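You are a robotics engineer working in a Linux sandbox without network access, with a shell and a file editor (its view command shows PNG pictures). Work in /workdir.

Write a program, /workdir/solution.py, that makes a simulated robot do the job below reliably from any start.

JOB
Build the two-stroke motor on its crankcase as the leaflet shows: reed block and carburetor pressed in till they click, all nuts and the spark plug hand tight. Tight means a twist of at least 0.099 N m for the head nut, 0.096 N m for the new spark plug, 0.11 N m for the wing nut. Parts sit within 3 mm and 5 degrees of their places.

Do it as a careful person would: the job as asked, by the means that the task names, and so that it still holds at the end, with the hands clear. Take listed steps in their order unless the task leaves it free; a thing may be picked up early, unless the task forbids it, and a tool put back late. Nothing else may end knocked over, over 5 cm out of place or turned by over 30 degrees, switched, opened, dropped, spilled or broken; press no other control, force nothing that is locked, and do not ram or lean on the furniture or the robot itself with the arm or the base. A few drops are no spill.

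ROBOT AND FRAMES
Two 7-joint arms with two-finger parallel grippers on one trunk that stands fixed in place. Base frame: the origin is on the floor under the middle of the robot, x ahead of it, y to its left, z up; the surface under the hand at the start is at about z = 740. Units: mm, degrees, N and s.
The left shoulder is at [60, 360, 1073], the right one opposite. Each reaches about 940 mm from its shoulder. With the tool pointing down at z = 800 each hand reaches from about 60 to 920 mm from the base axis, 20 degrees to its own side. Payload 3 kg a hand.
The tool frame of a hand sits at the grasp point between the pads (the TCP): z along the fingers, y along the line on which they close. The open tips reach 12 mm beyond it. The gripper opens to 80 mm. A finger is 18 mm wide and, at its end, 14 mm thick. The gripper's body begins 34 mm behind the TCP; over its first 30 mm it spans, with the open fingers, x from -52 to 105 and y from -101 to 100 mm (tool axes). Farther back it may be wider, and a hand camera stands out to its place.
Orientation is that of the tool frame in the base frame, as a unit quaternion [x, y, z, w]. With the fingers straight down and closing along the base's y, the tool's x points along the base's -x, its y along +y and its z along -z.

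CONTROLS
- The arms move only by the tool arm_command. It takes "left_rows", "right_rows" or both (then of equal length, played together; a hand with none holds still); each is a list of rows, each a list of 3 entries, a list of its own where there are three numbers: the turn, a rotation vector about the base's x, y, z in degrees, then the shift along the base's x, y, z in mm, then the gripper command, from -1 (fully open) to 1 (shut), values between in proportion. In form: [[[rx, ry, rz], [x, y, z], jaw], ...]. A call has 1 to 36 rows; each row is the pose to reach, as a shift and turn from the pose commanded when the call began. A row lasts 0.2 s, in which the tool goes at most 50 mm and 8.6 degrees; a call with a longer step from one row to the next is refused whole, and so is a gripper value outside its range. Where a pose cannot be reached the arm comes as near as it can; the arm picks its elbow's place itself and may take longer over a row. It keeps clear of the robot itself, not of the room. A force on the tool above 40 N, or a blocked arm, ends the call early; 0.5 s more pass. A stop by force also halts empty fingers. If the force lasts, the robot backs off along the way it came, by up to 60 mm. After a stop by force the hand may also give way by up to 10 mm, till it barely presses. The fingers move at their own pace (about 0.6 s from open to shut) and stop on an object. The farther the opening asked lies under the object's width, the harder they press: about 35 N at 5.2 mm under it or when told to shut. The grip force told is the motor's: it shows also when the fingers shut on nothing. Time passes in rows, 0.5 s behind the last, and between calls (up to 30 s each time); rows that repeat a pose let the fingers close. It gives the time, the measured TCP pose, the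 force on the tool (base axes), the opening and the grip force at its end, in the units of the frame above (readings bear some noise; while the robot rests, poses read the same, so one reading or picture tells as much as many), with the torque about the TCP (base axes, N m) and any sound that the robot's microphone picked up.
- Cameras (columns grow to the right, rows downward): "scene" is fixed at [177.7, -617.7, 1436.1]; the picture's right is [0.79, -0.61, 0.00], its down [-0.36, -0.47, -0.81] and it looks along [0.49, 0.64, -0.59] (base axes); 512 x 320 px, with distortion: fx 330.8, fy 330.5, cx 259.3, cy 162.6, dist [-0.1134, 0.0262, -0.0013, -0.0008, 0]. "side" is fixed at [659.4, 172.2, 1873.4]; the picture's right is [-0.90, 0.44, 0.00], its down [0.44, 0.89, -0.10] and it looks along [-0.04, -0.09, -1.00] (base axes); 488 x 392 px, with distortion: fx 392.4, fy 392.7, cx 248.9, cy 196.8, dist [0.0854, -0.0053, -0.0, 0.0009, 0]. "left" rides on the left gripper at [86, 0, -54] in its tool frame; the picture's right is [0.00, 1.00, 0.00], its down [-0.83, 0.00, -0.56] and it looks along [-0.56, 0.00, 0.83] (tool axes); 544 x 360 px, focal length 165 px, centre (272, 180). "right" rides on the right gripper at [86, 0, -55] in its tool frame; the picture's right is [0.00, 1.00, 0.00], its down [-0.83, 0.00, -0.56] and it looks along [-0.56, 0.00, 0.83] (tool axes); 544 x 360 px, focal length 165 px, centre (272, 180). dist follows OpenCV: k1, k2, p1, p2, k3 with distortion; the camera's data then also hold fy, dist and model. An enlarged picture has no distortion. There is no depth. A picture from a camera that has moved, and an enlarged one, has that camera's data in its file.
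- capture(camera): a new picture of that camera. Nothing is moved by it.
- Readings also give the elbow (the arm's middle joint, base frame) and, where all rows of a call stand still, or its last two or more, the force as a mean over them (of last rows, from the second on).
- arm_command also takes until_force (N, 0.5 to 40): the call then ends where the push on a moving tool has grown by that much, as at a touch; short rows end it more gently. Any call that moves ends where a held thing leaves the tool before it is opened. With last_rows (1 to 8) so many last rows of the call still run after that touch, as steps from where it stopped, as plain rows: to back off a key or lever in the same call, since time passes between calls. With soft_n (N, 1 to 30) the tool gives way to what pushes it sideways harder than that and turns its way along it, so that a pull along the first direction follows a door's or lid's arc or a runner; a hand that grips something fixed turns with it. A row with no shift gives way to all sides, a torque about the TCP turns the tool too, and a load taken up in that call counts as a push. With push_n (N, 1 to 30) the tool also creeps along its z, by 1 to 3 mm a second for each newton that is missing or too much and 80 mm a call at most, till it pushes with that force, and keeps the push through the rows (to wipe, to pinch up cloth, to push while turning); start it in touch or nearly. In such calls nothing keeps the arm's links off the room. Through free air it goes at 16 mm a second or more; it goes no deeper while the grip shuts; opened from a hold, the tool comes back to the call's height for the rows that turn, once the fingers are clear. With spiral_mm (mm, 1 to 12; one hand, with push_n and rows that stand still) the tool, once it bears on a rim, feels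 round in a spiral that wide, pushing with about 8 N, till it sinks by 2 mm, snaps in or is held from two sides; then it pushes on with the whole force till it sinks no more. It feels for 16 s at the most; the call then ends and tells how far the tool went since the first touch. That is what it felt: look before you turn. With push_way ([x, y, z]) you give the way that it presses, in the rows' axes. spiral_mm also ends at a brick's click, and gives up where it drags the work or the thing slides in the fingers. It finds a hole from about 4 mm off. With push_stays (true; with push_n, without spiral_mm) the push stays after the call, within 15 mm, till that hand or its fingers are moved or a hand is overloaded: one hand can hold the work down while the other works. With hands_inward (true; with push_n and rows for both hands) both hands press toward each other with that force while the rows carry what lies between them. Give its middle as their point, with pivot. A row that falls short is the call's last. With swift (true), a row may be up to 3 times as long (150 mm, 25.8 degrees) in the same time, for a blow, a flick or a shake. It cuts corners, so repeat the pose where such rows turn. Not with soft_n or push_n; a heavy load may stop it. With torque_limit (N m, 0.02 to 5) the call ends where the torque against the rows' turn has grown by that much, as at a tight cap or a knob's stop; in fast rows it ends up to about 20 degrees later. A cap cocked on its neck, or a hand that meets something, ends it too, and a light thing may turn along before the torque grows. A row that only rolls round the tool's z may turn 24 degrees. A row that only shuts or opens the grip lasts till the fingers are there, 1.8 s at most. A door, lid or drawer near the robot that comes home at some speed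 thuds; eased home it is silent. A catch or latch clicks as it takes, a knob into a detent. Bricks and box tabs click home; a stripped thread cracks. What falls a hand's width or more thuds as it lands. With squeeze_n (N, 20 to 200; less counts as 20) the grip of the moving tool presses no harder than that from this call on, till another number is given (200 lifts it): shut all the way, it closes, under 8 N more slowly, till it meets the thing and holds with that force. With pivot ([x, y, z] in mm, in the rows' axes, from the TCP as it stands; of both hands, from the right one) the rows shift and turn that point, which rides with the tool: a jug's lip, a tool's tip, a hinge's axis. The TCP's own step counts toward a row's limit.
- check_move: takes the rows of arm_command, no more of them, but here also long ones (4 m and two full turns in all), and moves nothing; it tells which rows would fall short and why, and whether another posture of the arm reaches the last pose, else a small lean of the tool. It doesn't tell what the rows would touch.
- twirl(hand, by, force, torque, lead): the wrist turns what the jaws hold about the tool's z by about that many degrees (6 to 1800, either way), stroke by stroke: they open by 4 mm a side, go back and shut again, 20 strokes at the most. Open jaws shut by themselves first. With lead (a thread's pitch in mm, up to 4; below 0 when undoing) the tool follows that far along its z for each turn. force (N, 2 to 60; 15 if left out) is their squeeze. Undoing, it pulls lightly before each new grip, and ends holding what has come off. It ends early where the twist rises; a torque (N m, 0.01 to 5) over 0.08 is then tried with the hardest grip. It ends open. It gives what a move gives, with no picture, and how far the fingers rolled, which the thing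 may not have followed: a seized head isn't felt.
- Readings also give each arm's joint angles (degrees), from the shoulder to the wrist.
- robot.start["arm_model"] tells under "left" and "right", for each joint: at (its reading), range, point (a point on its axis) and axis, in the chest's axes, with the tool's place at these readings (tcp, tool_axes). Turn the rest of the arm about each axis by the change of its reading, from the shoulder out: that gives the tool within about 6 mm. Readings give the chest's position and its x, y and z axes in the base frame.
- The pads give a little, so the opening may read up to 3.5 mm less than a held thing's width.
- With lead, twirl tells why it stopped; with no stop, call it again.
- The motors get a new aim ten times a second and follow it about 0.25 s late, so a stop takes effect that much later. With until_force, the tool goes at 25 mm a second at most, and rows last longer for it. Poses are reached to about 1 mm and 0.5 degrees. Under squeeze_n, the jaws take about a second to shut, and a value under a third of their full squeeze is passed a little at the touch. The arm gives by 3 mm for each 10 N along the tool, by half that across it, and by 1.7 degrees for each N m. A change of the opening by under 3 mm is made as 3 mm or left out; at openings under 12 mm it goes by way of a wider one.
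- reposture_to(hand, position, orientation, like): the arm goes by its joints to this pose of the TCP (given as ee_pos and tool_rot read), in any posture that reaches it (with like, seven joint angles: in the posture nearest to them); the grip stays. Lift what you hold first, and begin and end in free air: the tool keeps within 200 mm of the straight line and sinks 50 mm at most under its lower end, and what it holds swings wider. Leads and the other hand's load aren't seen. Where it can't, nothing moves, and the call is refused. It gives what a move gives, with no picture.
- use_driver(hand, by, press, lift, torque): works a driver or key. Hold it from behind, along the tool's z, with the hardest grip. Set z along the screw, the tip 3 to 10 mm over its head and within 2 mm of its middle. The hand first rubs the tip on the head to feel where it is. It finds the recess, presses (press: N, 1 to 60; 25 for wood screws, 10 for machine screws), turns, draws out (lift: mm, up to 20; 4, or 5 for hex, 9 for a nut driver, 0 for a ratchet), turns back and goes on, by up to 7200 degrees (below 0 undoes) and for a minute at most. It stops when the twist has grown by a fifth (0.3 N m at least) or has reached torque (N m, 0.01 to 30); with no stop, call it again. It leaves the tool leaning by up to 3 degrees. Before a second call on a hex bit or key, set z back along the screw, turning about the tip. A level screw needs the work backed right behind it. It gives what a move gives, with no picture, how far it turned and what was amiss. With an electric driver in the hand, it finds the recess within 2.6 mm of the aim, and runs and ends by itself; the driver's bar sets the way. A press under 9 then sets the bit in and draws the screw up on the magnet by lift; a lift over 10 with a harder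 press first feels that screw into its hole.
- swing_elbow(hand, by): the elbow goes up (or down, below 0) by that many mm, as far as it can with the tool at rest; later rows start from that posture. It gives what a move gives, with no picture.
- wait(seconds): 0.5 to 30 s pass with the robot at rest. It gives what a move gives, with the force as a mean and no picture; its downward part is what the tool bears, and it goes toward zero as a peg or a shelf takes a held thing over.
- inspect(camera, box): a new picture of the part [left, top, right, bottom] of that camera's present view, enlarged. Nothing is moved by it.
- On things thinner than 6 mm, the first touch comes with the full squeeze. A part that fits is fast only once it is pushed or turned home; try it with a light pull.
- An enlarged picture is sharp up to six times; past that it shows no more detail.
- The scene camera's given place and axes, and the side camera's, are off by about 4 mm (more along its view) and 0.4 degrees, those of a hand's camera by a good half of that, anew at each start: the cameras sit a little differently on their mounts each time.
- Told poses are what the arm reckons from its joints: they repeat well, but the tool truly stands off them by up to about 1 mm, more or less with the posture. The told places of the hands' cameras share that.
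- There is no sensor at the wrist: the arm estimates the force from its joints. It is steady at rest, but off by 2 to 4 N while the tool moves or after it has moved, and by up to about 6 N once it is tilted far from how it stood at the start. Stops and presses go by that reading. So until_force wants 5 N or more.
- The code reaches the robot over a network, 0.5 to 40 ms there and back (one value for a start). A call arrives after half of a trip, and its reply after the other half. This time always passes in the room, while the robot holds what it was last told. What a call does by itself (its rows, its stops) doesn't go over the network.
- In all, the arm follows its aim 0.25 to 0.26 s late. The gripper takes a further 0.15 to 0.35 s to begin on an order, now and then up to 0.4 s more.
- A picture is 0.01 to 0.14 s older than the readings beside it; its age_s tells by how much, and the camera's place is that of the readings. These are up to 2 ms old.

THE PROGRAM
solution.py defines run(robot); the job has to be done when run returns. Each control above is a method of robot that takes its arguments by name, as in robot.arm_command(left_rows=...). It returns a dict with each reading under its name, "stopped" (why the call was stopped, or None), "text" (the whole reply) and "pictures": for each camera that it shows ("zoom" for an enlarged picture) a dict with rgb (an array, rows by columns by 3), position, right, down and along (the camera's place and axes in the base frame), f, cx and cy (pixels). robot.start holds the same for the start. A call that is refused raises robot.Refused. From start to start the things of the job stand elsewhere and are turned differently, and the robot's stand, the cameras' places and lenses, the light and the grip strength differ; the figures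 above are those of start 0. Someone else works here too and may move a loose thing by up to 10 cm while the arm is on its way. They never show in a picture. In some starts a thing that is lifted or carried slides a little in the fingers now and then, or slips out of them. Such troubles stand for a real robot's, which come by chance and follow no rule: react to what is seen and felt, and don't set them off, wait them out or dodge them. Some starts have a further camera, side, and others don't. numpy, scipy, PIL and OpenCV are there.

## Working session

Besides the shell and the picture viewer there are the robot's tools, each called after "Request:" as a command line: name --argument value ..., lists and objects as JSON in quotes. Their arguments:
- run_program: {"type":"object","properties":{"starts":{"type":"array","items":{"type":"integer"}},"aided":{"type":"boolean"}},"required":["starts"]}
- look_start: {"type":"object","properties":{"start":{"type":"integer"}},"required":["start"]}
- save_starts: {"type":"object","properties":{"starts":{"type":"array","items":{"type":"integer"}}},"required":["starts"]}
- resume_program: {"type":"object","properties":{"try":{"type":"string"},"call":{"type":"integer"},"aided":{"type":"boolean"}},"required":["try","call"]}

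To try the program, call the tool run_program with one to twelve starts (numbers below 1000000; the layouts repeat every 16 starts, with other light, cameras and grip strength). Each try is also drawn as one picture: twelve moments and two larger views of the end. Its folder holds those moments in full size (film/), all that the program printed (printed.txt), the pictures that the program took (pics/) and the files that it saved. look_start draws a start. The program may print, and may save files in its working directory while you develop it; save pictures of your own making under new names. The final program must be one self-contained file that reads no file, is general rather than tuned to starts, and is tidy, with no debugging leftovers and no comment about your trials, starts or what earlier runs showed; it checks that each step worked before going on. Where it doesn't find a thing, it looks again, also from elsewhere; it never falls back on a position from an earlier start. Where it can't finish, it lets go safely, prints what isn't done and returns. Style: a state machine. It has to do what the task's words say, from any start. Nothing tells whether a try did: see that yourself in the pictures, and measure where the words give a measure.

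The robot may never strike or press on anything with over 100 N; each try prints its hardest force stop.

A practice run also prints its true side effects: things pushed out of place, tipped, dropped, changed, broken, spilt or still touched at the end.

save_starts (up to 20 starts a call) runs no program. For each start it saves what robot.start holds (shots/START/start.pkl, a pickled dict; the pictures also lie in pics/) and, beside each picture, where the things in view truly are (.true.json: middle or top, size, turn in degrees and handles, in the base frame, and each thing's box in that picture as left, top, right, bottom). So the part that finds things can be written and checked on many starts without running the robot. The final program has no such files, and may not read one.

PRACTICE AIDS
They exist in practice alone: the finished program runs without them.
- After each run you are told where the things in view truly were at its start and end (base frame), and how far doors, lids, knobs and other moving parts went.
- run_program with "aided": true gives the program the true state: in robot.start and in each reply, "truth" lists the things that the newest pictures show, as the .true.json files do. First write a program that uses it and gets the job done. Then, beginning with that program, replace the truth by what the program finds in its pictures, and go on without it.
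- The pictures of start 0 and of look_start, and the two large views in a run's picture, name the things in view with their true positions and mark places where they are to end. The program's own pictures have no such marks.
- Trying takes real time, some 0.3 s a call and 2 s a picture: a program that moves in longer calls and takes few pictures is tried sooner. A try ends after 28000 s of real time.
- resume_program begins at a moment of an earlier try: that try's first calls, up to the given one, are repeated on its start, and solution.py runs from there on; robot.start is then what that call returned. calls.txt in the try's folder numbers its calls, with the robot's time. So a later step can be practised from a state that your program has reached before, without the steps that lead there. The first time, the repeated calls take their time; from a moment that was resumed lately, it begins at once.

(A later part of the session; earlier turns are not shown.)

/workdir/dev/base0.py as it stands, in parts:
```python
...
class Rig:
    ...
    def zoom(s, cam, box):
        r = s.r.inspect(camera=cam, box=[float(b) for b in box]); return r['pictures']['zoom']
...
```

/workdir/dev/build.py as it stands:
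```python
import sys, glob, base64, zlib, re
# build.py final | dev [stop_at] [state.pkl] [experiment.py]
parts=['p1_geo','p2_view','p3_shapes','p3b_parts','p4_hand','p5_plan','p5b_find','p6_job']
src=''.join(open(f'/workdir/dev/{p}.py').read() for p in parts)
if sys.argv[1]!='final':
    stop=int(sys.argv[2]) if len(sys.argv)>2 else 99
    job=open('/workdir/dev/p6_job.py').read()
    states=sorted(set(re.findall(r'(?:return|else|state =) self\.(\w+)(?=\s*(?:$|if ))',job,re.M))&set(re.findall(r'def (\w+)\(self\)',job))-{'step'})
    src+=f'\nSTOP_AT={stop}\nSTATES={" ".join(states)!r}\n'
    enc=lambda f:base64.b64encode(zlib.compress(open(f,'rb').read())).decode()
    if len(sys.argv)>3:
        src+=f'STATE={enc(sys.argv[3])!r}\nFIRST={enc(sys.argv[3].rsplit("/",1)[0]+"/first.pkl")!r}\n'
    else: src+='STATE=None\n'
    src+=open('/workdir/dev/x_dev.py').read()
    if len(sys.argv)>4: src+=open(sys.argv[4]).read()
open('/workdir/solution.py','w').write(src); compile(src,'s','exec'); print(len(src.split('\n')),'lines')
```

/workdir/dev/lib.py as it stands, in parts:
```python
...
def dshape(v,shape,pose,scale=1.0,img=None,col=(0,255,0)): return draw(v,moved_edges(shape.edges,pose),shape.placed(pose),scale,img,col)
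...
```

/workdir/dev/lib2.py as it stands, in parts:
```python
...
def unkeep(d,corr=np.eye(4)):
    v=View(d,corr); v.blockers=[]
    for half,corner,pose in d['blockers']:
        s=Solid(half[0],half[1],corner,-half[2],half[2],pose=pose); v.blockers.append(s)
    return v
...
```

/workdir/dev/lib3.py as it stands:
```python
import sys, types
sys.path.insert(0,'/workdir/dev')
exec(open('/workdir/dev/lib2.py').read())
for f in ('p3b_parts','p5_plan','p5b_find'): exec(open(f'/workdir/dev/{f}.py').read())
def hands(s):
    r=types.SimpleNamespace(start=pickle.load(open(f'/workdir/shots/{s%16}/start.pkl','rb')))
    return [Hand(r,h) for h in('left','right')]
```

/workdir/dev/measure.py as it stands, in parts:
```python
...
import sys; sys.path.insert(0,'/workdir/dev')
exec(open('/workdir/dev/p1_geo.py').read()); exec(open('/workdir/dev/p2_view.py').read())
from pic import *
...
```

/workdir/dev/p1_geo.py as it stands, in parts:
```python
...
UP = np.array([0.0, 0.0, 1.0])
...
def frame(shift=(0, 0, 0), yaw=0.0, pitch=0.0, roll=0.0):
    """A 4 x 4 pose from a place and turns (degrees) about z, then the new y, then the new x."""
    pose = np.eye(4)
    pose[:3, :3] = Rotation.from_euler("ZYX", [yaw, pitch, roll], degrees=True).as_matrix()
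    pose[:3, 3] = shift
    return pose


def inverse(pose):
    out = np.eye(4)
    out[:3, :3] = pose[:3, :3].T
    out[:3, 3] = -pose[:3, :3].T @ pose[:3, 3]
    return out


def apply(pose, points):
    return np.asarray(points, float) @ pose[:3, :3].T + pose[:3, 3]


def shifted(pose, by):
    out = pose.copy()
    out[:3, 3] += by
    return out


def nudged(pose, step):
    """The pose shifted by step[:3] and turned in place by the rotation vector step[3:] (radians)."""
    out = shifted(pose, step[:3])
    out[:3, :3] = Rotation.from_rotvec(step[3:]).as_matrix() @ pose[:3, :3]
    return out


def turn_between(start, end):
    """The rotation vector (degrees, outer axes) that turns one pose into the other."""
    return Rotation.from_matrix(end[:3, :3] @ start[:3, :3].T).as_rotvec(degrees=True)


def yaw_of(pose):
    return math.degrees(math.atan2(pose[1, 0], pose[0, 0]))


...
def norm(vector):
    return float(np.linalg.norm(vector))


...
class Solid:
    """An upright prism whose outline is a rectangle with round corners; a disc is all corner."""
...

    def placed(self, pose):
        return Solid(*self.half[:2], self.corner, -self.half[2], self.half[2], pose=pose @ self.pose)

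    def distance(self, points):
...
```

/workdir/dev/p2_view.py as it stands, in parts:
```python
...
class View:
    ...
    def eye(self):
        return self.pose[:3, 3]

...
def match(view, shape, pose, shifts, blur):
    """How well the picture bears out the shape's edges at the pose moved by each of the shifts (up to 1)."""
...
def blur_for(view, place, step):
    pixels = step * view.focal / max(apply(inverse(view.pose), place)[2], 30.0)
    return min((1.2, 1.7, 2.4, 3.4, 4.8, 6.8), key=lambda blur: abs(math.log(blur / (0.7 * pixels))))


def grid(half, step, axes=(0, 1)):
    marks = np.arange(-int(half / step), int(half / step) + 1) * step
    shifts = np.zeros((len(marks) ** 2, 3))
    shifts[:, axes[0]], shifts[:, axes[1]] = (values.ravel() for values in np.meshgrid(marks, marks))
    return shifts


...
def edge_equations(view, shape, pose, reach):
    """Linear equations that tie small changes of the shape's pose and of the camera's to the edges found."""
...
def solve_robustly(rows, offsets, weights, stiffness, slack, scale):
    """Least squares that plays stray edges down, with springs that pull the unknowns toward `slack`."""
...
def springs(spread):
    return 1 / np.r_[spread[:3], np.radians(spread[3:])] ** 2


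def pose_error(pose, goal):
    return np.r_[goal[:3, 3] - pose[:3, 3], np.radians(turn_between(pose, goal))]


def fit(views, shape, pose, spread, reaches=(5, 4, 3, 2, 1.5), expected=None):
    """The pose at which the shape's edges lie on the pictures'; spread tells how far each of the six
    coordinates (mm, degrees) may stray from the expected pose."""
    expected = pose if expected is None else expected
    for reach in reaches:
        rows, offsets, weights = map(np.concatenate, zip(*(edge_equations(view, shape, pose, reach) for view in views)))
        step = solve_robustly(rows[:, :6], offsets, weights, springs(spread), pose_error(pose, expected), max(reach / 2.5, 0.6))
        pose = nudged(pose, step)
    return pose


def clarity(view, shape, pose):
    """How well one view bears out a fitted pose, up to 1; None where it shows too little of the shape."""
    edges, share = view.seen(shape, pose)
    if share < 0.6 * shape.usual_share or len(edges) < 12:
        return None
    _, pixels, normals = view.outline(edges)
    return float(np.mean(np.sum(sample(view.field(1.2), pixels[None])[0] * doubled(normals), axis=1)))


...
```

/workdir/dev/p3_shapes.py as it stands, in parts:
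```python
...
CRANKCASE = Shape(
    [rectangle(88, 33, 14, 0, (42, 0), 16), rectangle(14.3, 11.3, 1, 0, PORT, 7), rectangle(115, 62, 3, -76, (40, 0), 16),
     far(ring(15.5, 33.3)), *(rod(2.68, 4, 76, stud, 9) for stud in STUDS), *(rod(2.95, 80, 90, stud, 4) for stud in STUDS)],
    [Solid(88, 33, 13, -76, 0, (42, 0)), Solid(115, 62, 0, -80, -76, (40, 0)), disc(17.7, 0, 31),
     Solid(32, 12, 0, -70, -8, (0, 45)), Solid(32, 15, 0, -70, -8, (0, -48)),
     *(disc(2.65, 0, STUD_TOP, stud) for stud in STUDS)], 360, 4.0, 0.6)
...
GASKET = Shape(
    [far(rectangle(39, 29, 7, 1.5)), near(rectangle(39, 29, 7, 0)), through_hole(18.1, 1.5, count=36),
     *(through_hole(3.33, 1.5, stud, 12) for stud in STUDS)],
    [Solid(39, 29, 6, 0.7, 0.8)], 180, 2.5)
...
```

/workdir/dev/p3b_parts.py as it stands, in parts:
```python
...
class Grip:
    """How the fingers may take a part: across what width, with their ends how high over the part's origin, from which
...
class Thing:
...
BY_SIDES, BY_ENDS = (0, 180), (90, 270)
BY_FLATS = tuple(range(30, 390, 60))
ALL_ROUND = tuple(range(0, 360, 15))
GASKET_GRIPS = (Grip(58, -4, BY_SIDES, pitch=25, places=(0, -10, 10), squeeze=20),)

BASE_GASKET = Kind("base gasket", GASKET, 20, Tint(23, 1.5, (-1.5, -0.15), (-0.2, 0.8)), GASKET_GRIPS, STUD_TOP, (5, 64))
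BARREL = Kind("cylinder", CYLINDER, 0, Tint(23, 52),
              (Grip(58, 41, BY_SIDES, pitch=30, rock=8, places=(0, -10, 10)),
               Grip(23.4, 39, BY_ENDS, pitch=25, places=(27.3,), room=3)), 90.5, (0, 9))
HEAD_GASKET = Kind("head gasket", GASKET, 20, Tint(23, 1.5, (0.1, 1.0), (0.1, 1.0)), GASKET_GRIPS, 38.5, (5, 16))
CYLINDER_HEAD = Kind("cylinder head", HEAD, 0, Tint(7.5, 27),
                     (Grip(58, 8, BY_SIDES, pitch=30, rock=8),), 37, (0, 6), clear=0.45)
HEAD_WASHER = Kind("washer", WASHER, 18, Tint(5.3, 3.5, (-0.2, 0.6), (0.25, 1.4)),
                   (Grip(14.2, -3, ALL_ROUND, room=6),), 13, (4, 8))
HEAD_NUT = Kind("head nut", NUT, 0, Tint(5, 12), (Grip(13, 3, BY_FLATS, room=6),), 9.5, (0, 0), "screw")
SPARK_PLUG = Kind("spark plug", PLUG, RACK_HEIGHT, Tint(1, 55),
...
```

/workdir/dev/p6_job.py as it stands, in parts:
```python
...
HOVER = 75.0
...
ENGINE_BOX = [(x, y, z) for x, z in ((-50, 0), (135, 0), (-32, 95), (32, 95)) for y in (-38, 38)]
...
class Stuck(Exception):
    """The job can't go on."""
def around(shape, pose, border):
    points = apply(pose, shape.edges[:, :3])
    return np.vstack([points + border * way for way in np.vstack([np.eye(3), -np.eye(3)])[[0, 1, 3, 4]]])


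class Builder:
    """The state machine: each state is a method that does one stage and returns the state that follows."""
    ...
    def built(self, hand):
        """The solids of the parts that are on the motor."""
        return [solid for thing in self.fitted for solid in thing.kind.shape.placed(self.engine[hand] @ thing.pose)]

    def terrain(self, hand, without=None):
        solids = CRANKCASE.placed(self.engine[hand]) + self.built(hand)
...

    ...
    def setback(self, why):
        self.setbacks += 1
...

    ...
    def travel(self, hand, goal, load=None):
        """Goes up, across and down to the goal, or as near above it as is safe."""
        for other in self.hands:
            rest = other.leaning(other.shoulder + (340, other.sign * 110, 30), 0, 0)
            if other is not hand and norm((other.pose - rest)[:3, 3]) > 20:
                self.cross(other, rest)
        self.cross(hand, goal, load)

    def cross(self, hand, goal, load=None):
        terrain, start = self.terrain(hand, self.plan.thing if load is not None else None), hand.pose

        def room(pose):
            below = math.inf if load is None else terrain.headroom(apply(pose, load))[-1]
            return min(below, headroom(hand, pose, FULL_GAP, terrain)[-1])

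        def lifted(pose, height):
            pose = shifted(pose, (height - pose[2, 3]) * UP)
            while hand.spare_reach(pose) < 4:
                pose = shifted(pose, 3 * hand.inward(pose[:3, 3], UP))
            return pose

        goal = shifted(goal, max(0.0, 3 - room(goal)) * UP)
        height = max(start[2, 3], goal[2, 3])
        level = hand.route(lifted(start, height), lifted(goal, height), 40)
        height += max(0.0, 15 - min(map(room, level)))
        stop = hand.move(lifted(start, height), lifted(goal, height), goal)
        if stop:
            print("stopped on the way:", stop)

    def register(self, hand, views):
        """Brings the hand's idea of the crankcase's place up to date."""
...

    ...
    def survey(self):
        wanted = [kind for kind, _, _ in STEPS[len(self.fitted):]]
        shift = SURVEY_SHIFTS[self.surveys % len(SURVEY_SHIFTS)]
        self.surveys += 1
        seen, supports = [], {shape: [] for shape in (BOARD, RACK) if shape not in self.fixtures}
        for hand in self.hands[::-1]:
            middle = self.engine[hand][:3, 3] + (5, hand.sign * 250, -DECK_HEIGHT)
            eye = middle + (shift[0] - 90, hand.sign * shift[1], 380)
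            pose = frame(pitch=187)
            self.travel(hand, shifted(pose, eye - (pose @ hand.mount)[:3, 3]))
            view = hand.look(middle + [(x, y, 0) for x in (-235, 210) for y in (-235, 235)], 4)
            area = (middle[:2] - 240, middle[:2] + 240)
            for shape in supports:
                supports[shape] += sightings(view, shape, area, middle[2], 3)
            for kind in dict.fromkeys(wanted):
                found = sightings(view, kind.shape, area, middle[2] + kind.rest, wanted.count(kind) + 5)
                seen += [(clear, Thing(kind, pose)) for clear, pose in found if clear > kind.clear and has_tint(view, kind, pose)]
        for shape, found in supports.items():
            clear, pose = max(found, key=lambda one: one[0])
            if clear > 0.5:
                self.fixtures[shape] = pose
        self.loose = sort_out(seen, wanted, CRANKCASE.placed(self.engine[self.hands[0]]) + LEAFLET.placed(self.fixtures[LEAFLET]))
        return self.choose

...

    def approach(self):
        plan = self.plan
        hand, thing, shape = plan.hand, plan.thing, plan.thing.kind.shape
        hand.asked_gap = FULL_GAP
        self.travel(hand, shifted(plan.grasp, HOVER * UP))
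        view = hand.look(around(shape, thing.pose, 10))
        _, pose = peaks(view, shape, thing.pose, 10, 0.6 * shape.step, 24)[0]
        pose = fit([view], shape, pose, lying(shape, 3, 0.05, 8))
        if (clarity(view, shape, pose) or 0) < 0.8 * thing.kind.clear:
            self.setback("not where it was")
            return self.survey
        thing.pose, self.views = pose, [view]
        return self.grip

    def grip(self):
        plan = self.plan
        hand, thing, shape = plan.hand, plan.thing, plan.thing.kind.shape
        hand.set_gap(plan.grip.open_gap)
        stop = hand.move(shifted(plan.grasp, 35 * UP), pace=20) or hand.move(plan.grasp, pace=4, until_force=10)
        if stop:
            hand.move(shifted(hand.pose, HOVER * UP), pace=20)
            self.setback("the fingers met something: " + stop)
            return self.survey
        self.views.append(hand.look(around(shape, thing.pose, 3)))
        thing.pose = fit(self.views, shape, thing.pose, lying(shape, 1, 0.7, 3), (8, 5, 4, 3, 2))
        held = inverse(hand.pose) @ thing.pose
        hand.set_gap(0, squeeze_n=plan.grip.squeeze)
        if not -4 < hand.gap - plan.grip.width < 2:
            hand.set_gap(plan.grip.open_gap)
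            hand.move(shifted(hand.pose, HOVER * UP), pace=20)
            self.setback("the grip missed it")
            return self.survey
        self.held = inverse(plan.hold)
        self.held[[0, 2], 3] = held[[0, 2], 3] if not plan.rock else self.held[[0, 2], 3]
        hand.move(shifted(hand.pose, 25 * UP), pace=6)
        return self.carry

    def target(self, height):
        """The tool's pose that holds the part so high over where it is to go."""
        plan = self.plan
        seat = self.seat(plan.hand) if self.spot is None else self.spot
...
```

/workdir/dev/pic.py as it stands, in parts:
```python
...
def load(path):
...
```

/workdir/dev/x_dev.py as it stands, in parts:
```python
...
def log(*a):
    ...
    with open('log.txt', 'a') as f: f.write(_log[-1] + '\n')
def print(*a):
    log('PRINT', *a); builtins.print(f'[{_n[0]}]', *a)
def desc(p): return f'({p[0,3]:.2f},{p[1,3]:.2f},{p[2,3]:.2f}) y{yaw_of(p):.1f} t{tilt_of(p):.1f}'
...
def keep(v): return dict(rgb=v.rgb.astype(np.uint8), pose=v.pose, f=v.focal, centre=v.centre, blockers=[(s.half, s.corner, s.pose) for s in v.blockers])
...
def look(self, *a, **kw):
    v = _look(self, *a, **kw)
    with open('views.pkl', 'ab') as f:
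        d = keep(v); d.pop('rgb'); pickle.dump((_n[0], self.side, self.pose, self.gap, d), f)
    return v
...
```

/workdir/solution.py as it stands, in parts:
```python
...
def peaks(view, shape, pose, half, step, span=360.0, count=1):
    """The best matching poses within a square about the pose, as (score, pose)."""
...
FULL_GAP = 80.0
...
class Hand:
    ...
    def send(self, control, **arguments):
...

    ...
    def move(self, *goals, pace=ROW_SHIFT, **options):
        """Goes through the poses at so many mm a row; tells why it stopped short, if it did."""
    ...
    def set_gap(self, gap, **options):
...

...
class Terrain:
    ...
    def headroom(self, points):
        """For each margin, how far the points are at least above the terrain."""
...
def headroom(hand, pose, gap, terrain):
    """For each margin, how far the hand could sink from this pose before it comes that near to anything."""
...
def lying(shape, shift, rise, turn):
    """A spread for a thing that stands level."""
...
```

View /workdir/pics/m.png

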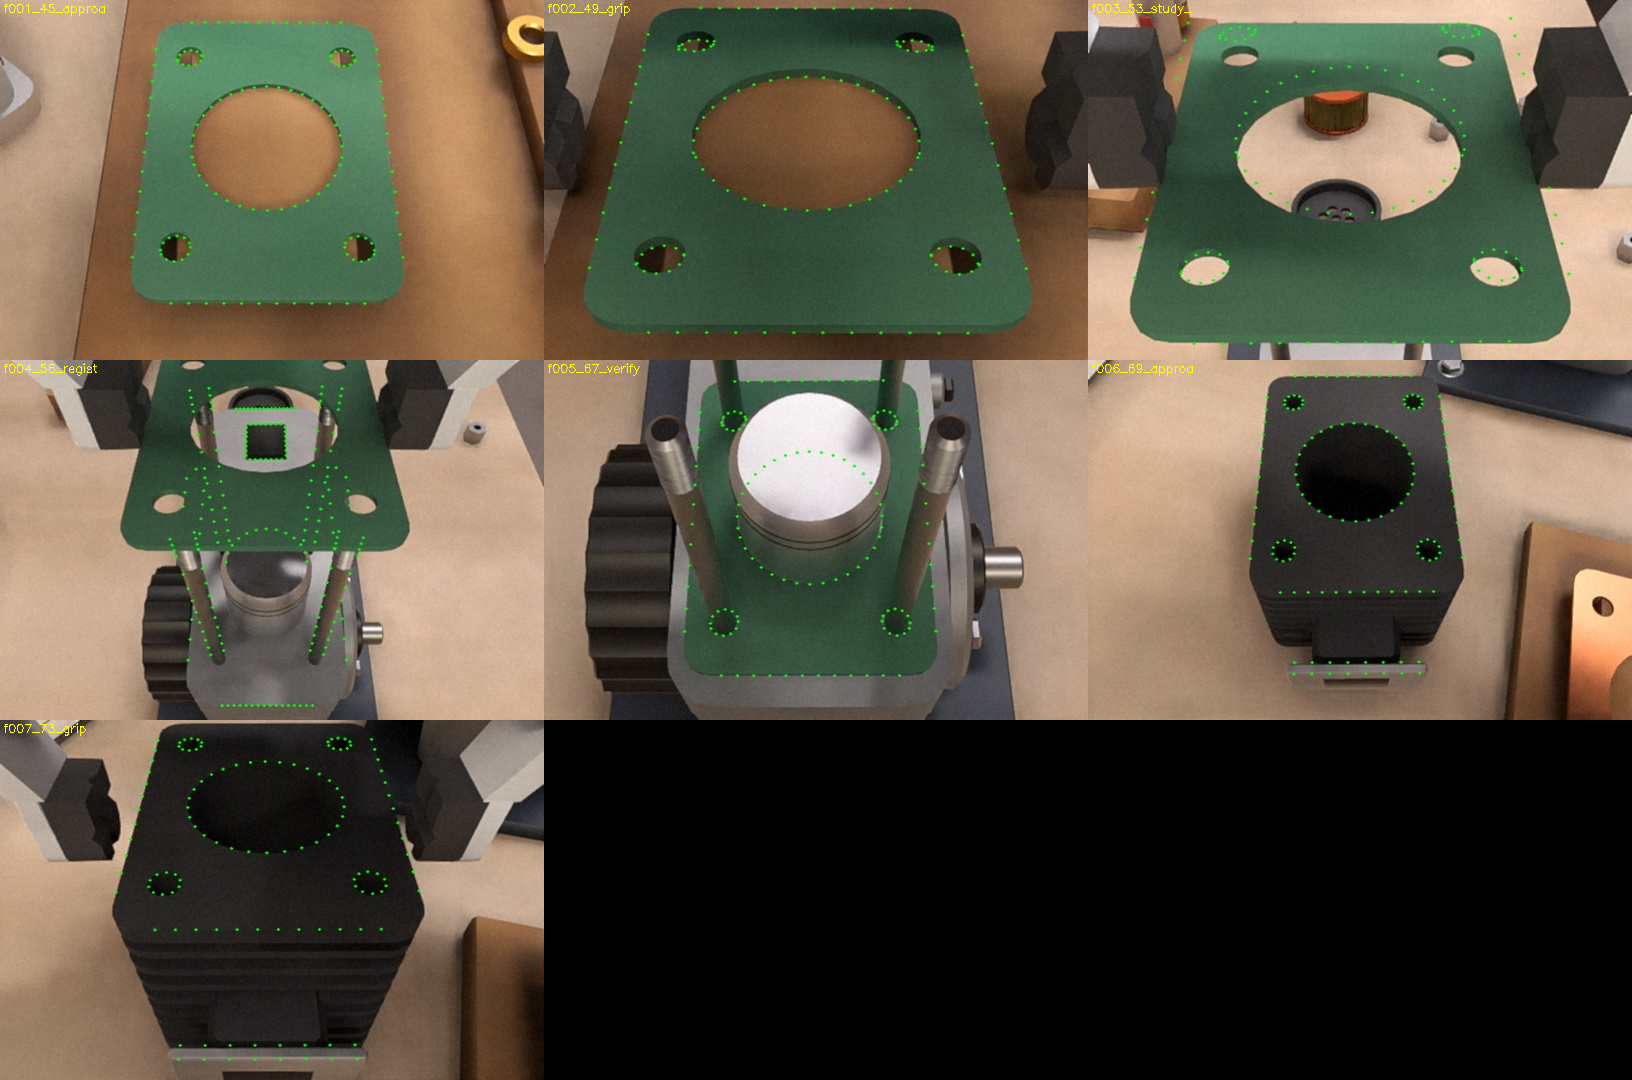

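```bash
cd /workdir; cat dev/lib.py dev/lib2.py; ls runs/009_start3/pics | head -30; sed -n 50,58p runs/009_start3/calls.txt; python - <<'E'
import pickle
f=open('runs/009_start3/views.pkl','rb')
L=[]
while True:
    try: L.append(pickle.load(f))
    except EOFError: break
print([l[0] for l in L])
E
```

```text
exec(open('/workdir/dev/measure.py').read()); exec(open('/workdir/dev/p3_shapes.py').read())
import pickle, time
def dshape(v,shape,pose,scale=1.0,img=None,col=(0,255,0)): return draw(v,moved_edges(shape.edges,pose),shape.placed(pose),scale,img,col)
def desc(p): return f'({p[0,3]:.1f},{p[1,3]:.1f},{p[2,3]:.1f}) yaw {yaw_of(p):.1f} tilt {tilt_of(p):.1f}'
exec(open('/workdir/dev/lib.py').read())
exec(open('/workdir/dev/p4_hand.py').read())
def unkeep(d,corr=np.eye(4)):
    v=View(d,corr); v.blockers=[]
    for half,corner,pose in d['blockers']:
        s=Solid(half[0],half[1],corner,-half[2],half[2],pose=pose); v.blockers.append(s)
    return v
import json
def truths(s):
    out=[]
    for f in glob.glob(f'/workdir/shots/{s%16}/pics/*.true.json'):
        for t in json.load(open(f))['things']:
            if not any(o['name']==t['name'] and o['centre']==t['centre'] for o in out): out.append(t)
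    return out
KINDS={'base gasket':(GASKET,20),'head gasket':(GASKET,20),'finned cylinder':(CYLINDER,0),'cylinder head':(HEAD,0),'head washer':(WASHER,18),'head nut':(NUT,0),'new spark plug':(PLUG,26),'reed block':(REED,26),'small carburetor':(CARBURETOR,26),'filter dish':(DISH,0),'pleated filter':(FILTER,0),'filter cover':(COVER,0),'wing nut':(WING_NUT,0)}
000_left.json
000_left.png
000_right.json
000_right.png
000_scene.json
000_scene.png
000_side.json
000_side.png
004_zoom.json
004_zoom.png
007_zoom.json
007_zoom.png
009_zoom.json
009_zoom.png
012_zoom.json
012_zoom.png
014_zoom.json
014_zoom.png
017_zoom.json
017_zoom.png
023_zoom.json
023_zoom.png
025_zoom.json
025_zoom.png
028_zoom.json
028_zoom.png
030_zoom.json
030_zoom.png
033_zoom.json
033_zoom.png
50 114.8 s arm_command
51 116.3 s arm_command
52 119.6 s arm_command
53 119.6 s inspect
54 119.7 s inspect
55 120.8 s arm_command
56 120.8 s inspect
57 121.8 s arm_command
58 123.0 s arm_command
[3, 5, 7, 9, 11, 13, 17, 19, 21, 23, 25, 27, 35, 43, 45, 49, 53, 54, 56, 67, 69, 73, 82, 88, 96, 104, 115, 126, 134, 142, 148, 154, 162, 170]
```

```bash
cd /workdir; df -h . | tail -1; python - <<'E'
import re
p='dev/p2_view.py'; s=open(p).read()
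old=s[s.index('def fit(views'):s.index('def clarity')]
new='''def fit(views, shape, pose, spread, reaches=(5, 4, 3, 2, 1.5), expected=None, axes=np.eye(4)):
    """The pose at which the shape's edges lie on the pictures'; spread tells how far each of the six
    coordinates (mm, degrees, along the given axes) may stray from the expected pose."""
    expected = pose if expected is None else expected
    basis = np.kron(np.eye(2), axes[:3, :3])
    for reach in reaches:
        rows, offsets, weights = map(np.concatenate, zip(*(edge_equations(view, shape, pose, reach) for view in views)))
        slack = pose_error(pose, expected) @ basis
        step = solve_robustly(rows[:, :6] @ basis, offsets, weights, springs(spread), slack, max(reach / 2.5, 0.6))
        pose = nudged(pose, basis @ step)
    return pose


'''
open(p,'w').write(s.replace(old,new))
E
cat >> dev/lib3.py <<'E'
def load_views(run):
    f=open(f'{run}/views.pkl','rb'); L={}
    while True:
        try: n,side,pose,gap,d=pickle.load(f)
        except EOFError: break
        L[n]=(side,pose,gap,d)
    return L
def mkview(d,run=None):
    if 'jpg' in d: rgb=cv2.imdecode(np.frombuffer(d['jpg'],np.uint8),1)[:,:,::-1]
    else:
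        best=min(glob.glob(run+'/pics/*zoom.json'),key=lambda f:(lambda j:norm(np.array(j['position'])-d['pose'][:3,3])+abs(j['f']-d['f'])+abs(j['cx']-.5-d['centre'][0]))(json.load(open(f))))
        rgb=cv2.imread(best[:-4]+'png')[:,:,::-1]
    P=d['pose']; v=unkeep(dict(rgb=rgb,position=P[:3,3],right=P[:3,0],down=P[:3,1],along=P[:3,2],f=d['f'],cx=d['centre'][0]+.5,cy=d['centre'][1]+.5,blockers=d['blockers']))
    return v
E
cat > dev/t10.py <<'E'
exec(open('/workdir/dev/lib3.py').read())
np.set_printoptions(precision=2,suppress=True)
run='runs/009_start3'; L=load_views(run)
side,tool0,gap,d=L[49]; v0=mkview(d,run)
p0=frame((693.36,395.19,759.78),-88.4)
f0=fit([v0],GASKET,p0,np.array([3,3,3,3,3,3]))
print(desc(f0),clarity(v0,GASKET,f0)); held=inverse(tool0)@f0
side,tool,gap,d=L[53]; v=mkview(d,run)
t=time.time()
best=[]
shifts=grid(12,1.5,(0,2))@tool[:3,:3].T
for pitch in range(-24,25,3):
    p=tool@frame(pitch=pitch)@held
    s=match(v,GASKET,p,shifts,blur_for(v,p[:3,3],1.5)); i=np.argmax(s); best.append((s[i],pitch,shifted(p,shifts[i])))
s,pitch,p=max(best,key=lambda b:b[0]); print(s,pitch,time.time()-t)
f=fit([v],GASKET,p,np.array([3,1,3,2,5,2]),(8,5,4,3,2),axes=tool)
print(clarity(v,GASKET,f), (inverse(tool)@f-held)[:3,3], turn_between(held,inverse(tool)@f), held[:3,3])
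cv2.imwrite('pics/m.png',dshape(v,GASKET,f)[::-1,::-1])
E
python dev/t10.py
```

```text
/dev/vda        252G  1.8G   80G   3% /
(693.4,395.2,759.8) yaw -88.3 tilt 0.2 0.7588680891399359
0.6696231365203857 0 0.04974794387817383
0.756662596422855 [-0.16 -0.07  3.37] [0.12 0.87 0.06] [-0.48  0.2   8.89]
```

```bash
cd /workdir; python - <<'E'
def sub(p,a,b):
    s=open(p).read(); assert s.count(a)==1,(p,a,s.count(a)); open(p,'w').write(s.replace(a,b))
sub('dev/p1_geo.py','''    def placed(self, pose):
        return Solid(*self.half[:2], self.corner, -self.half[2], self.half[2], pose=pose @ self.pose)
''','''    def placed(self, pose, grown=0.0):
        x, y, z = self.half + grown
        return Solid(x, y, self.corner + grown, -z, z, pose=pose @ self.pose)
''')
sub('dev/p3_shapes.py','''    def placed(self, pose):
        return [solid.placed(pose) for solid in self.solids]
''','''    def placed(self, pose, grown=0.0):
        return [solid.placed(pose, grown) for solid in self.solids]
''')
p='dev/p3b_parts.py'
sub(p,'Grip(58, -4, BY_SIDES','Grip(58, -7, BY_SIDES')
sub(p,'STUD_TOP, (5, 64))','STUD_TOP, (8, 66))')
sub(p,'(Grip(58, 41, BY_SIDES','(Grip(58, 29, BY_SIDES')
sub(p,'Grip(23.4, 39, BY_ENDS, pitch=25, places=(27.3,), room=3)), 90.5, (0, 9))','Grip(23.4, 33, BY_ENDS, pitch=25, places=(27.3,), room=3)), 90.5, (0, 24))')
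sub(p,'38.5, (5, 16))','38.5, (9, 18))')
sub(p,'(Grip(58, 8, BY_SIDES, pitch=30, rock=8),), 37','(Grip(58, 4, BY_SIDES, pitch=30, rock=8),), 37')
sub(p,'(Grip(14.2, -3, ALL_ROUND, room=6),), 13, (4, 8))','(Grip(14.2, -4, ALL_ROUND, room=6),), 13, (5.5, 8))')
sub(p,'(Grip(13, 3, BY_FLATS','(Grip(13, 2, BY_FLATS')
sub('dev/x_dev.py',"d = keep(v); d.pop('rgb'); pickle","d = keep(v); d['jpg'] = cv2.imencode('.jpg', d.pop('rgb')[:, :, ::-1], [1, 97, cv2.IMWRITE_JPEG_SAMPLING_FACTOR, cv2.IMWRITE_JPEG_SAMPLING_FACTOR_444])[1].tobytes(); pickle")

p='dev/p6_job.py'; s=open(p).read()
head=s[:s.index('    def approach(self):')]
head=head.replace('other.shoulder + (340, other.sign * 110, 30)','other.shoulder + (330, -other.sign * 30, 40)')
head=head.replace('''        stop = hand.move(lifted(start, height), lifted(goal, height), goal)
        if stop:
            print("stopped on the way:", stop)
''','''        return hand.move(lifted(start, height), lifted(goal, height), goal)
''').replace("        self.cross(hand, goal, load)\n\n    def cross","        return self.cross(hand, goal, load)\n\n    def cross")
head=head.replace("        for hand in self.hands[::-1]:\n","        for hand in self.hands[::-1]:\n            hand.asked_gap = FULL_GAP\n")
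tail='''    def approach(self):
        plan = self.plan
        hand, thing, shape = plan.hand, plan.thing, plan.thing.kind.shape
        hand.asked_gap = FULL_GAP
        self.travel(hand, shifted(plan.grasp, HOVER * UP))
        view = hand.look(around(shape, thing.pose, 10))
        _, pose = peaks(view, shape, thing.pose, 10, 0.6 * shape.step, 24)[0]
        pose = fit([view], shape, pose, lying(shape, 3, 0.05, 8))
        if (clarity(view, shape, pose) or 0) < 0.8 * thing.kind.clear:
            self.setback("not where it was")
            return self.survey
        thing.pose, self.views = pose, [view]
        return self.grip

    def grip(self):
        plan = self.plan
        hand, thing, shape = plan.hand, plan.thing, plan.thing.kind.shape
        hand.set_gap(plan.grip.open_gap)
        stop = hand.move(shifted(plan.grasp, 35 * UP), pace=20) or hand.move(plan.grasp, pace=4, until_force=10)
        if stop:
            hand.move(shifted(hand.pose, HOVER * UP), pace=20)
            self.setback("the fingers met something: " + stop)
            return self.survey
        self.views.append(hand.look(around(shape, thing.pose, 3)))
        thing.pose = fit(self.views, shape, thing.pose, lying(shape, 1, 0.7, 3), (8, 5, 4, 3, 2))
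        hand.set_gap(0, squeeze_n=plan.grip.squeeze)
        if not -4 < hand.gap - plan.grip.width < 2:
            hand.set_gap(plan.grip.open_gap)
            hand.move(shifted(hand.pose, HOVER * UP), pace=20)
            self.setback("the grip missed it")
            return self.survey
        view = hand.look(around(shape, thing.pose, 3))
        resting = fit([view], shape, thing.pose, np.array([1.5, 1.5, 0.02, 1.5, 1.5, 4 if shape.period else 0.01]), (12, 8, 5, 4, 3, 2))
        self.held = inverse(hand.pose) @ resting
        self.bias = np.eye(4)
        self.bias = inverse(self.hold_in(view)[0]) @ self.held
        hand.move(shifted(hand.pose, 25 * UP), pace=6)
        return self.carry

    def hold_in(self, view):
        """Where in the hand the view shows the part, and how clearly."""
        tool, shape = self.plan.hand.pose, self.plan.thing.kind.shape
        step = 0.6 * shape.step
        shifts, pitches = grid(12, step, (0, 2)) @ tool[:3, :3].T, np.arange(-5, 6) * min(4.0, math.degrees(1.5 * step / shape.radius))
        poses = [tool @ frame(pitch=pitch) @ self.held @ inverse(self.bias) for pitch in pitches]
        blur = blur_for(view, tool[:3, 3], step)
        scores = np.array([match(view, shape, pose, shifts, blur) for pose in poses])
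        scores -= 0.004 * np.linalg.norm(shifts, axis=1) + 0.003 * np.abs(pitches)[:, None]
        turn, shift = np.unravel_index(np.argmax(scores), scores.shape)
        found = fit([view], shape, shifted(poses[turn], shifts[shift]), np.array([2, 0.5, 2, 0.7, 3, 1.5 if shape.period else 0.01]),
                    (12, 8, 5, 4, 3, 2), axes=tool)
        return inverse(tool) @ found @ self.bias, clarity(view, shape, found) or 0.0

    def holding(self):
        return self.plan.hand.gap > self.plan.grip.width - 4

    def study_hold(self):
        hand, shape = self.plan.hand, self.plan.thing.kind.shape
        held, clear = self.hold_in(hand.look(around(shape, hand.pose @ self.held, 5)))
        note("slid", (held - self.held)[:3, 3], turn_between(self.held, held), clear, self.bias[:3, 3], turn_between(np.eye(4), self.bias))
        self.held = held
        return clear

    def target(self, height):
        """The tool's pose that holds the part so high over where it is to go."""
        plan = self.plan
        seat = self.seat(plan.hand) if self.spot is None else self.spot
        wanted = seat @ frame(height * UP, plan.yaw)
        if plan.thing.kind.shape.period <= 60:
            wanted = frame(wanted[:3, 3], yaw_of(wanted @ plan.hold @ self.held))
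        return wanted @ inverse(self.held)

    def carry(self):
        plan = self.plan
        hand, kind = plan.hand, plan.thing.kind
        entry = kind.entry if self.spot is None else 0.0
        if self.holding():
            self.travel(hand, self.target(entry + 35), apply(self.held, kind.shape.hull))
        if not self.holding():
            return self.lost
        self.study_hold()
        return self.insert if self.spot is None else self.set_down

    def lost(self):
        self.loose.remove(self.plan.thing)
        self.held = None
        raise Stuck("it slipped out")

    def set_down(self):
        plan = self.plan
        hand = plan.hand
        hand.move(self.target(8), pace=15)
        hand.move(self.target(-2), pace=1, until_force=6)
        plan.thing.pose = hand.pose @ self.held
        plan.thing.pose = frame((*plan.thing.pose[:2, 3], self.spot[2, 3]), yaw_of(plan.thing.pose))
        hand.set_gap(plan.grip.open_gap)
        self.held = None
        hand.move(shifted(hand.pose, 40 * UP), pace=15)
        return self.choose

    def engine_view(self, hand):
        view = hand.look(apply(self.engine[hand], ENGINE_BOX))
        if self.held is not None:
            view.blockers += self.plan.thing.kind.shape.placed(hand.pose @ self.held, 1.5)
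        return view

    def align(self, height):
        hand = self.plan.hand
        goal = self.target(height)
        for _ in range(4):
            hand.move(shifted(goal, 3 * UP), goal, pace=2)
            error = pose_error(hand.pose, goal)
            if norm(error[:2]) < 0.3 and norm(error[3:]) < math.radians(0.3):
                break

    def height(self):
        """How far the held part is above its seat."""
        return (self.plan.hand.pose @ self.held - self.seat(self.plan.hand))[2, 3]

    def lowest(self):
        """How far down toward its seat the hand may take the part."""
        plan = self.plan
        room = headroom(plan.hand, self.target(0), plan.grip.open_gap, self.terrain(plan.hand, plan.thing))
        return max(plan.thing.kind.release[0] + (inverse(plan.hold) - self.held)[2, 3] * bool(plan.thing.kind.release[0]), -room[0] + 1, 0)

    def insert(self):
        plan = self.plan
        hand, kind = plan.hand, plan.thing.kind
        views = [self.engine_view(hand)]
        hand.move(self.target(kind.entry + 10), pace=12)
        views.append(self.engine_view(hand))
        self.register(hand, views)
        if not self.holding():
            return self.lost
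        self.study_hold()
        self.align(kind.entry + 2.5)
        if kind.finish == "screw":
            hand.move(self.target(kind.entry - 8), pace=0.7, until_force=6)
            note("touch at", self.height())
            return self.screw
        plan.release = self.lowest()
        bottom = plan.release if plan.release else -1.5
        stop = hand.move(self.target(max(kind.entry - 5, bottom)), pace=1.0, until_force=8)
        if not stop and bottom < kind.entry - 5:
            stop = hand.move(self.target(bottom), pace=2.5, until_force=10)
        note("down to", self.height(), "of", plan.release)
        if kind.finish == "press":
            return self.press
        if self.height() > plan.release + 2:
            raise Stuck("sticks")
        return self.release

    def screw(self):
        hand = self.plan.hand
        for _ in range(4):
            hand.send("twirl", hand=hand.side, by=1800, force=15, torque=0.16, lead=1.0)
            note("screwed to", self.height())
            if hand.reading["stopped"]:
                break
        return self.release

    def press(self):
        hand = self.plan.hand
        hand.move(self.target(-6), pace=0.7, until_force=30)
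        note("pressed to", self.height())
        return self.release

    def release(self):
        plan = self.plan
        hand = plan.hand
        hand.set_gap(plan.grip.open_gap)
        self.held = None
        rise = max(0.0, plan.thing.kind.entry - plan.release)
        hand.move(shifted(hand.pose, rise * UP), pace=8)
        hand.move(shifted(hand.pose, 35 * UP), pace=20)
        return self.verify

    def verify(self):
        plan = self.plan
        hand, kind = plan.hand, plan.thing.kind
        hand.set_gap(FULL_GAP)
        seat = self.seat(hand) @ frame(yaw=plan.yaw)
        view = hand.look(around(kind.shape, seat, 8))
        view.blockers += CRANKCASE.placed(self.engine[hand]) + self.built(hand)
        found = fit([view], kind.shape, seat, np.array([0.3, 0.3, 2, 0.5, 0.5, 1]))
        self.loose.remove(plan.thing)
        self.fitted.append(Thing(kind, inverse(self.engine[hand]) @ seat))
        self.setbacks = 0
        return self.choose

    def finish(self):
        return None


def run(robot):
    try:
        Builder(robot).run()
    except Stuck as why:
        print("Not done:", why)
'''
open(p,'w').write(head+tail)
sub('dev/x_dev.py',"def print(*a):","def note(*a): log('  NOTE', *[round(x, 2) if isinstance(x, float) else x for x in a])\ndef print(*a):")
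E
python dev/build.py dev 9; grep -n "^STATES" solution.py
```

```text
1448 lines
1341:STATES='approach calibrate_cameras carry choose find_crankcase finish grip insert lost press release screw set_down survey verify'
```

Request:
run_program --starts '[0,2,4,6]' --aided true

```text
start 0: the program ran to its end; ended at 237 s after 142 calls; force stops 0; side effects: ts head is still touched; picture: runs/010_start0/film.png
truly, at the start (base frame, mm): base gasket middle [676.0, 365.0, 761.0], turned -98.0 degrees; finned cylinder middle [785.0, 240.0, 766.0], turned -101.0 degrees; head gasket middle [659.0, 246.0, 761.0], turned -98.0 degrees; cylinder head middle [776.0, 393.0, 754.0], turned -99.0 degrees; head washer middle [607.0, 390.0, 760.0], turned -98.0 degrees; head washer middle [599.0, 340.0, 760.0], turned -98.0 degrees; head washer middle [592.0, 291.0, 760.0], turned -98.0 degrees; head washer middle [585.0, 241.0, 760.0], turned -98.0 degrees; filter dish middle [754.0, -153.0, 745.0], turned -104.0 degrees; pleated filter middle [804.0, -238.0, 754.0], turned -108.0 degrees; filter cover middle [721.0, -350.0, 745.0], turned -101.0 degrees; head nut middle [603.0, -137.0, 746.0], turned -53.0 degrees; head nut middle [674.0, -187.0, 746.0], turned -42.0 degrees; head nut middle [648.0, -97.0, 746.0], turned -31.0 degrees; head nut middle [614.0, -288.0, 746.0], turned -33.0 degrees; new spark plug middle [929.0, -164.0, 789.0], turned -106.0 degrees
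truly, at the end (base frame, mm): base gasket middle [734.0, 81.0, 821.0], turned -90.0 degrees; finned cylinder middle [735.0, 88.0, 848.0], turned -90.0 degrees; head gasket middle [736.0, 81.0, 874.0], turned -90.0 degrees; cylinder head middle [733.0, 86.0, 928.0], turned 90.0 degrees; head washer middle [607.0, 390.0, 760.0], turned -98.0 degrees; head washer middle [599.0, 340.0, 760.0], turned -98.0 degrees; filter dish middle [754.0, -153.0, 745.0], turned -104.0 degrees; pleated filter middle [804.0, -238.0, 754.0], turned -108.0 degrees; filter cover middle [721.0, -350.0, 745.0], turned -101.0 degrees; head nut middle [603.0, -137.0, 746.0], turned -53.0 degrees; head nut middle [674.0, -187.0, 746.0], turned -42.0 degrees; head nut middle [648.0, -97.0, 746.0], turned -31.0 degrees; head nut middle [614.0, -288.0, 746.0], turned -33.0 degrees; new spark plug middle [929.0, -164.0, 789.0], turned -106.0 degrees; reed block middle [910.0, -227.0, 766.0], turned -106.0 degrees; small carburetor middle [886.0, -310.0, 804.0], turned -106.0 degrees
[142] Not done: sticks

start 2: the program ran to its end; ended at 486 s after 285 calls; force stops 0; side effects: ts washer2 is still touched; picture: runs/010_start2/film.png
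truly, at the start (base frame, mm): base gasket middle [671.0, 407.0, 761.0], turned -91.0 degrees; finned cylinder middle [849.0, 174.0, 766.0], turned -81.0 degrees; head gasket middle [670.0, 287.0, 761.0], turned -91.0 degrees; cylinder head middle [837.0, 307.0, 754.0], turned -114.0 degrees; head washer middle [599.0, 423.0, 760.0], turned -91.0 degrees; head washer middle [598.0, 373.0, 760.0], turned -91.0 degrees; head washer middle [598.0, 323.0, 760.0], turned -91.0 degrees; head washer middle [598.0, 273.0, 760.0], turned -91.0 degrees; filter dish middle [726.0, -142.0, 745.0], turned -101.0 degrees; pleated filter middle [768.0, -219.0, 754.0], turned -87.0 degrees; filter cover middle [736.0, -332.0, 745.0], turned -97.0 degrees; head nut middle [568.0, -81.0, 746.0], turned -113.0 degrees; head nut middle [587.0, -146.0, 746.0], turned -86.0 degrees; head nut middle [652.0, -202.0, 746.0], turned -27.0 degrees; head nut middle [631.0, -304.0, 746.0], turned -61.0 degrees; new spark plug middle [936.0, -177.0, 789.0], turned -124.0 degrees
truly, at the end (base frame, mm): base gasket middle [735.0, 80.0, 821.0], turned -90.0 degrees; finned cylinder middle [735.0, 89.0, 848.0], turned -90.0 degrees; head gasket middle [735.0, 80.0, 874.0], turned -90.0 degrees; cylinder head middle [736.0, 81.0, 889.0], turned -90.0 degrees; head washer middle [599.0, 423.0, 760.0], turned -91.0 degrees; head washer middle [598.0, 373.0, 760.0], turned -91.0 degrees; head washer middle [756.0, 53.0, 913.0], turned -31.0 degrees; head washer middle [598.0, 273.0, 760.0], turned -91.0 degrees; filter dish middle [726.0, -142.0, 745.0], turned -101.0 degrees; pleated filter middle [768.0, -219.0, 754.0], turned -87.0 degrees; filter cover middle [736.0, -332.0, 745.0], turned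 -97.0 degrees; head nut middle [568.0, -81.0, 746.0], turned -113.0 degrees; head nut middle [587.0, -146.0, 746.0], turned -86.0 degrees; head nut middle [652.0, -202.0, 746.0], turned -27.0 degrees; head nut middle [631.0, -304.0, 746.0], turned -61.0 degrees; new spark plug middle [936.0, -177.0, 789.0], turned -124.0 degrees
[75] cylinder: the grip missed it
[96] cylinder: the grip missed it
[121] cylinder: the grip missed it
[152] cylinder: the grip missed it
[177] cylinder: the grip missed it
[285] Not done: sticks

start 4: the program ran to its end; ended at 284 s after 189 calls; force stops 0; side effects: ts washer2 is still touched; picture: runs/010_start4/film.png
truly, at the start (base frame, mm): base gasket middle [713.0, 404.0, 761.0], turned -91.0 degrees; finned cylinder middle [809.0, 272.0, 766.0], turned -95.0 degrees; head gasket middle [711.0, 284.0, 761.0], turned -91.0 degrees; cylinder head middle [829.0, 413.0, 754.0], turned -75.0 degrees; head washer middle [641.0, 420.0, 760.0], turned -91.0 degrees; head washer middle [640.0, 370.0, 760.0], turned -91.0 degrees; head washer middle [640.0, 320.0, 760.0], turned -91.0 degrees; head washer middle [639.0, 270.0, 760.0], turned -91.0 degrees; filter dish middle [728.0, -165.0, 745.0], turned -89.0 degrees; pleated filter middle [715.0, -236.0, 754.0], turned -81.0 degrees; filter cover middle [748.0, -352.0, 745.0], turned -77.0 degrees; head nut middle [609.0, -23.0, 746.0], turned -65.0 degrees; head nut middle [602.0, -147.0, 746.0], turned -108.0 degrees; head nut middle [552.0, -158.0, 746.0], turned -61.0 degrees; head nut middle [582.0, -297.0, 746.0], turned -66.0 degrees; new spark plug middle [911.0, -184.0, 789.0], turned -111.0 degrees
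truly, at the end (base frame, mm): base gasket middle [735.0, 80.0, 821.0], turned -90.0 degrees; finned cylinder middle [735.0, 88.0, 848.0], turned -90.0 degrees; head gasket middle [735.0, 80.0, 874.0], turned -90.0 degrees; cylinder head middle [735.0, 81.0, 889.0], turned -90.0 degrees; head washer middle [641.0, 420.0, 760.0], turned -91.0 degrees; head washer middle [640.0, 370.0, 760.0], turned -91.0 degrees; head washer middle [716.0, 105.0, 915.0], turned -31.0 degrees; filter dish middle [728.0, -165.0, 745.0], turned -89.0 degrees; pleated filter middle [715.0, -236.0, 754.0], turned -81.0 degrees; filter cover middle [748.0, -352.0, 745.0], turned -77.0 degrees; head nut middle [609.0, -23.0, 746.0], turned -65.0 degrees; head nut middle [602.0, -147.0, 746.0], turned -108.0 degrees; head nut middle [552.0, -158.0, 746.0], turned -61.0 degrees; head nut middle [582.0, -297.0, 746.0], turned -66.0 degrees; new spark plug middle [911.0, -184.0, 789.0], turned -111.0 degrees; reed block middle [887.0, -246.0, 766.0], turned -111.0 degrees
[189] Not done: sticks

start 6: the program ran to its end; ended at 198 s after 121 calls; force stops 0; side effects: none; picture: runs/010_start6/film.png
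truly, at the start (base frame, mm): base gasket middle [676.0, 389.0, 761.0], turned -75.0 degrees; finned cylinder middle [821.0, 212.0, 766.0], turned -99.0 degrees; head gasket middle [706.0, 273.0, 761.0], turned -75.0 degrees; cylinder head middle [860.0, 356.0, 754.0], turned -85.0 degrees; head washer middle [615.0, 337.0, 760.0], turned -75.0 degrees; head washer middle [628.0, 289.0, 760.0], turned -75.0 degrees; head washer middle [641.0, 240.0, 760.0], turned -75.0 degrees; filter dish middle [770.0, -127.0, 745.0], turned -78.0 degrees; pleated filter middle [790.0, -216.0, 754.0], turned -80.0 degrees; filter cover middle [737.0, -356.0, 745.0], turned -96.0 degrees; head nut middle [630.0, -110.0, 746.0], turned -108.0 degrees; head nut middle [556.0, -66.0, 746.0], turned -38.0 degrees; head nut middle [709.0, -250.0, 746.0], turned -82.0 degrees; head nut middle [627.0, -188.0, 746.0], turned -62.0 degrees; new spark plug middle [899.0, -150.0, 789.0], turned -102.0 degrees; reed block middle [885.0, -214.0, 766.0], turned -102.0 degrees
truly, at the end (base frame, mm): base gasket middle [735.0, 81.0, 821.0], turned -90.0 degrees; finned cylinder middle [735.0, 89.0, 848.0], turned -90.0 degrees; head gasket middle [735.0, 81.0, 874.0], turned -90.0 degrees; cylinder head middle [860.0, 356.0, 754.0], turned -85.0 degrees; filter dish middle [770.0, -127.0, 745.0], turned -78.0 degrees; pleated filter middle [790.0, -216.0, 754.0], turned -80.0 degrees; filter cover middle [737.0, -356.0, 745.0], turned -96.0 degrees; head nut middle [630.0, -110.0, 746.0], turned -108.0 degrees; head nut middle [556.0, -66.0, 746.0], turned -38.0 degrees; head nut middle [709.0, -250.0, 746.0], turned -82.0 degrees; head nut middle [627.0, -188.0, 746.0], turned -62.0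 degrees; new spark plug middle [899.0, -150.0, 789.0], turned -102.0 degrees; reed block middle [885.0, -214.0, 766.0], turned -102.0 degrees; small carburetor middle [867.0, -299.0, 804.0], turned -102.0 degrees; wing nut middle [614.0, -315.0, 749.0], turned -61.0 degrees; gasket board middle [664.0, 324.0, 750.0], turned -75.0 degrees
[121] Not done: out of reach
```

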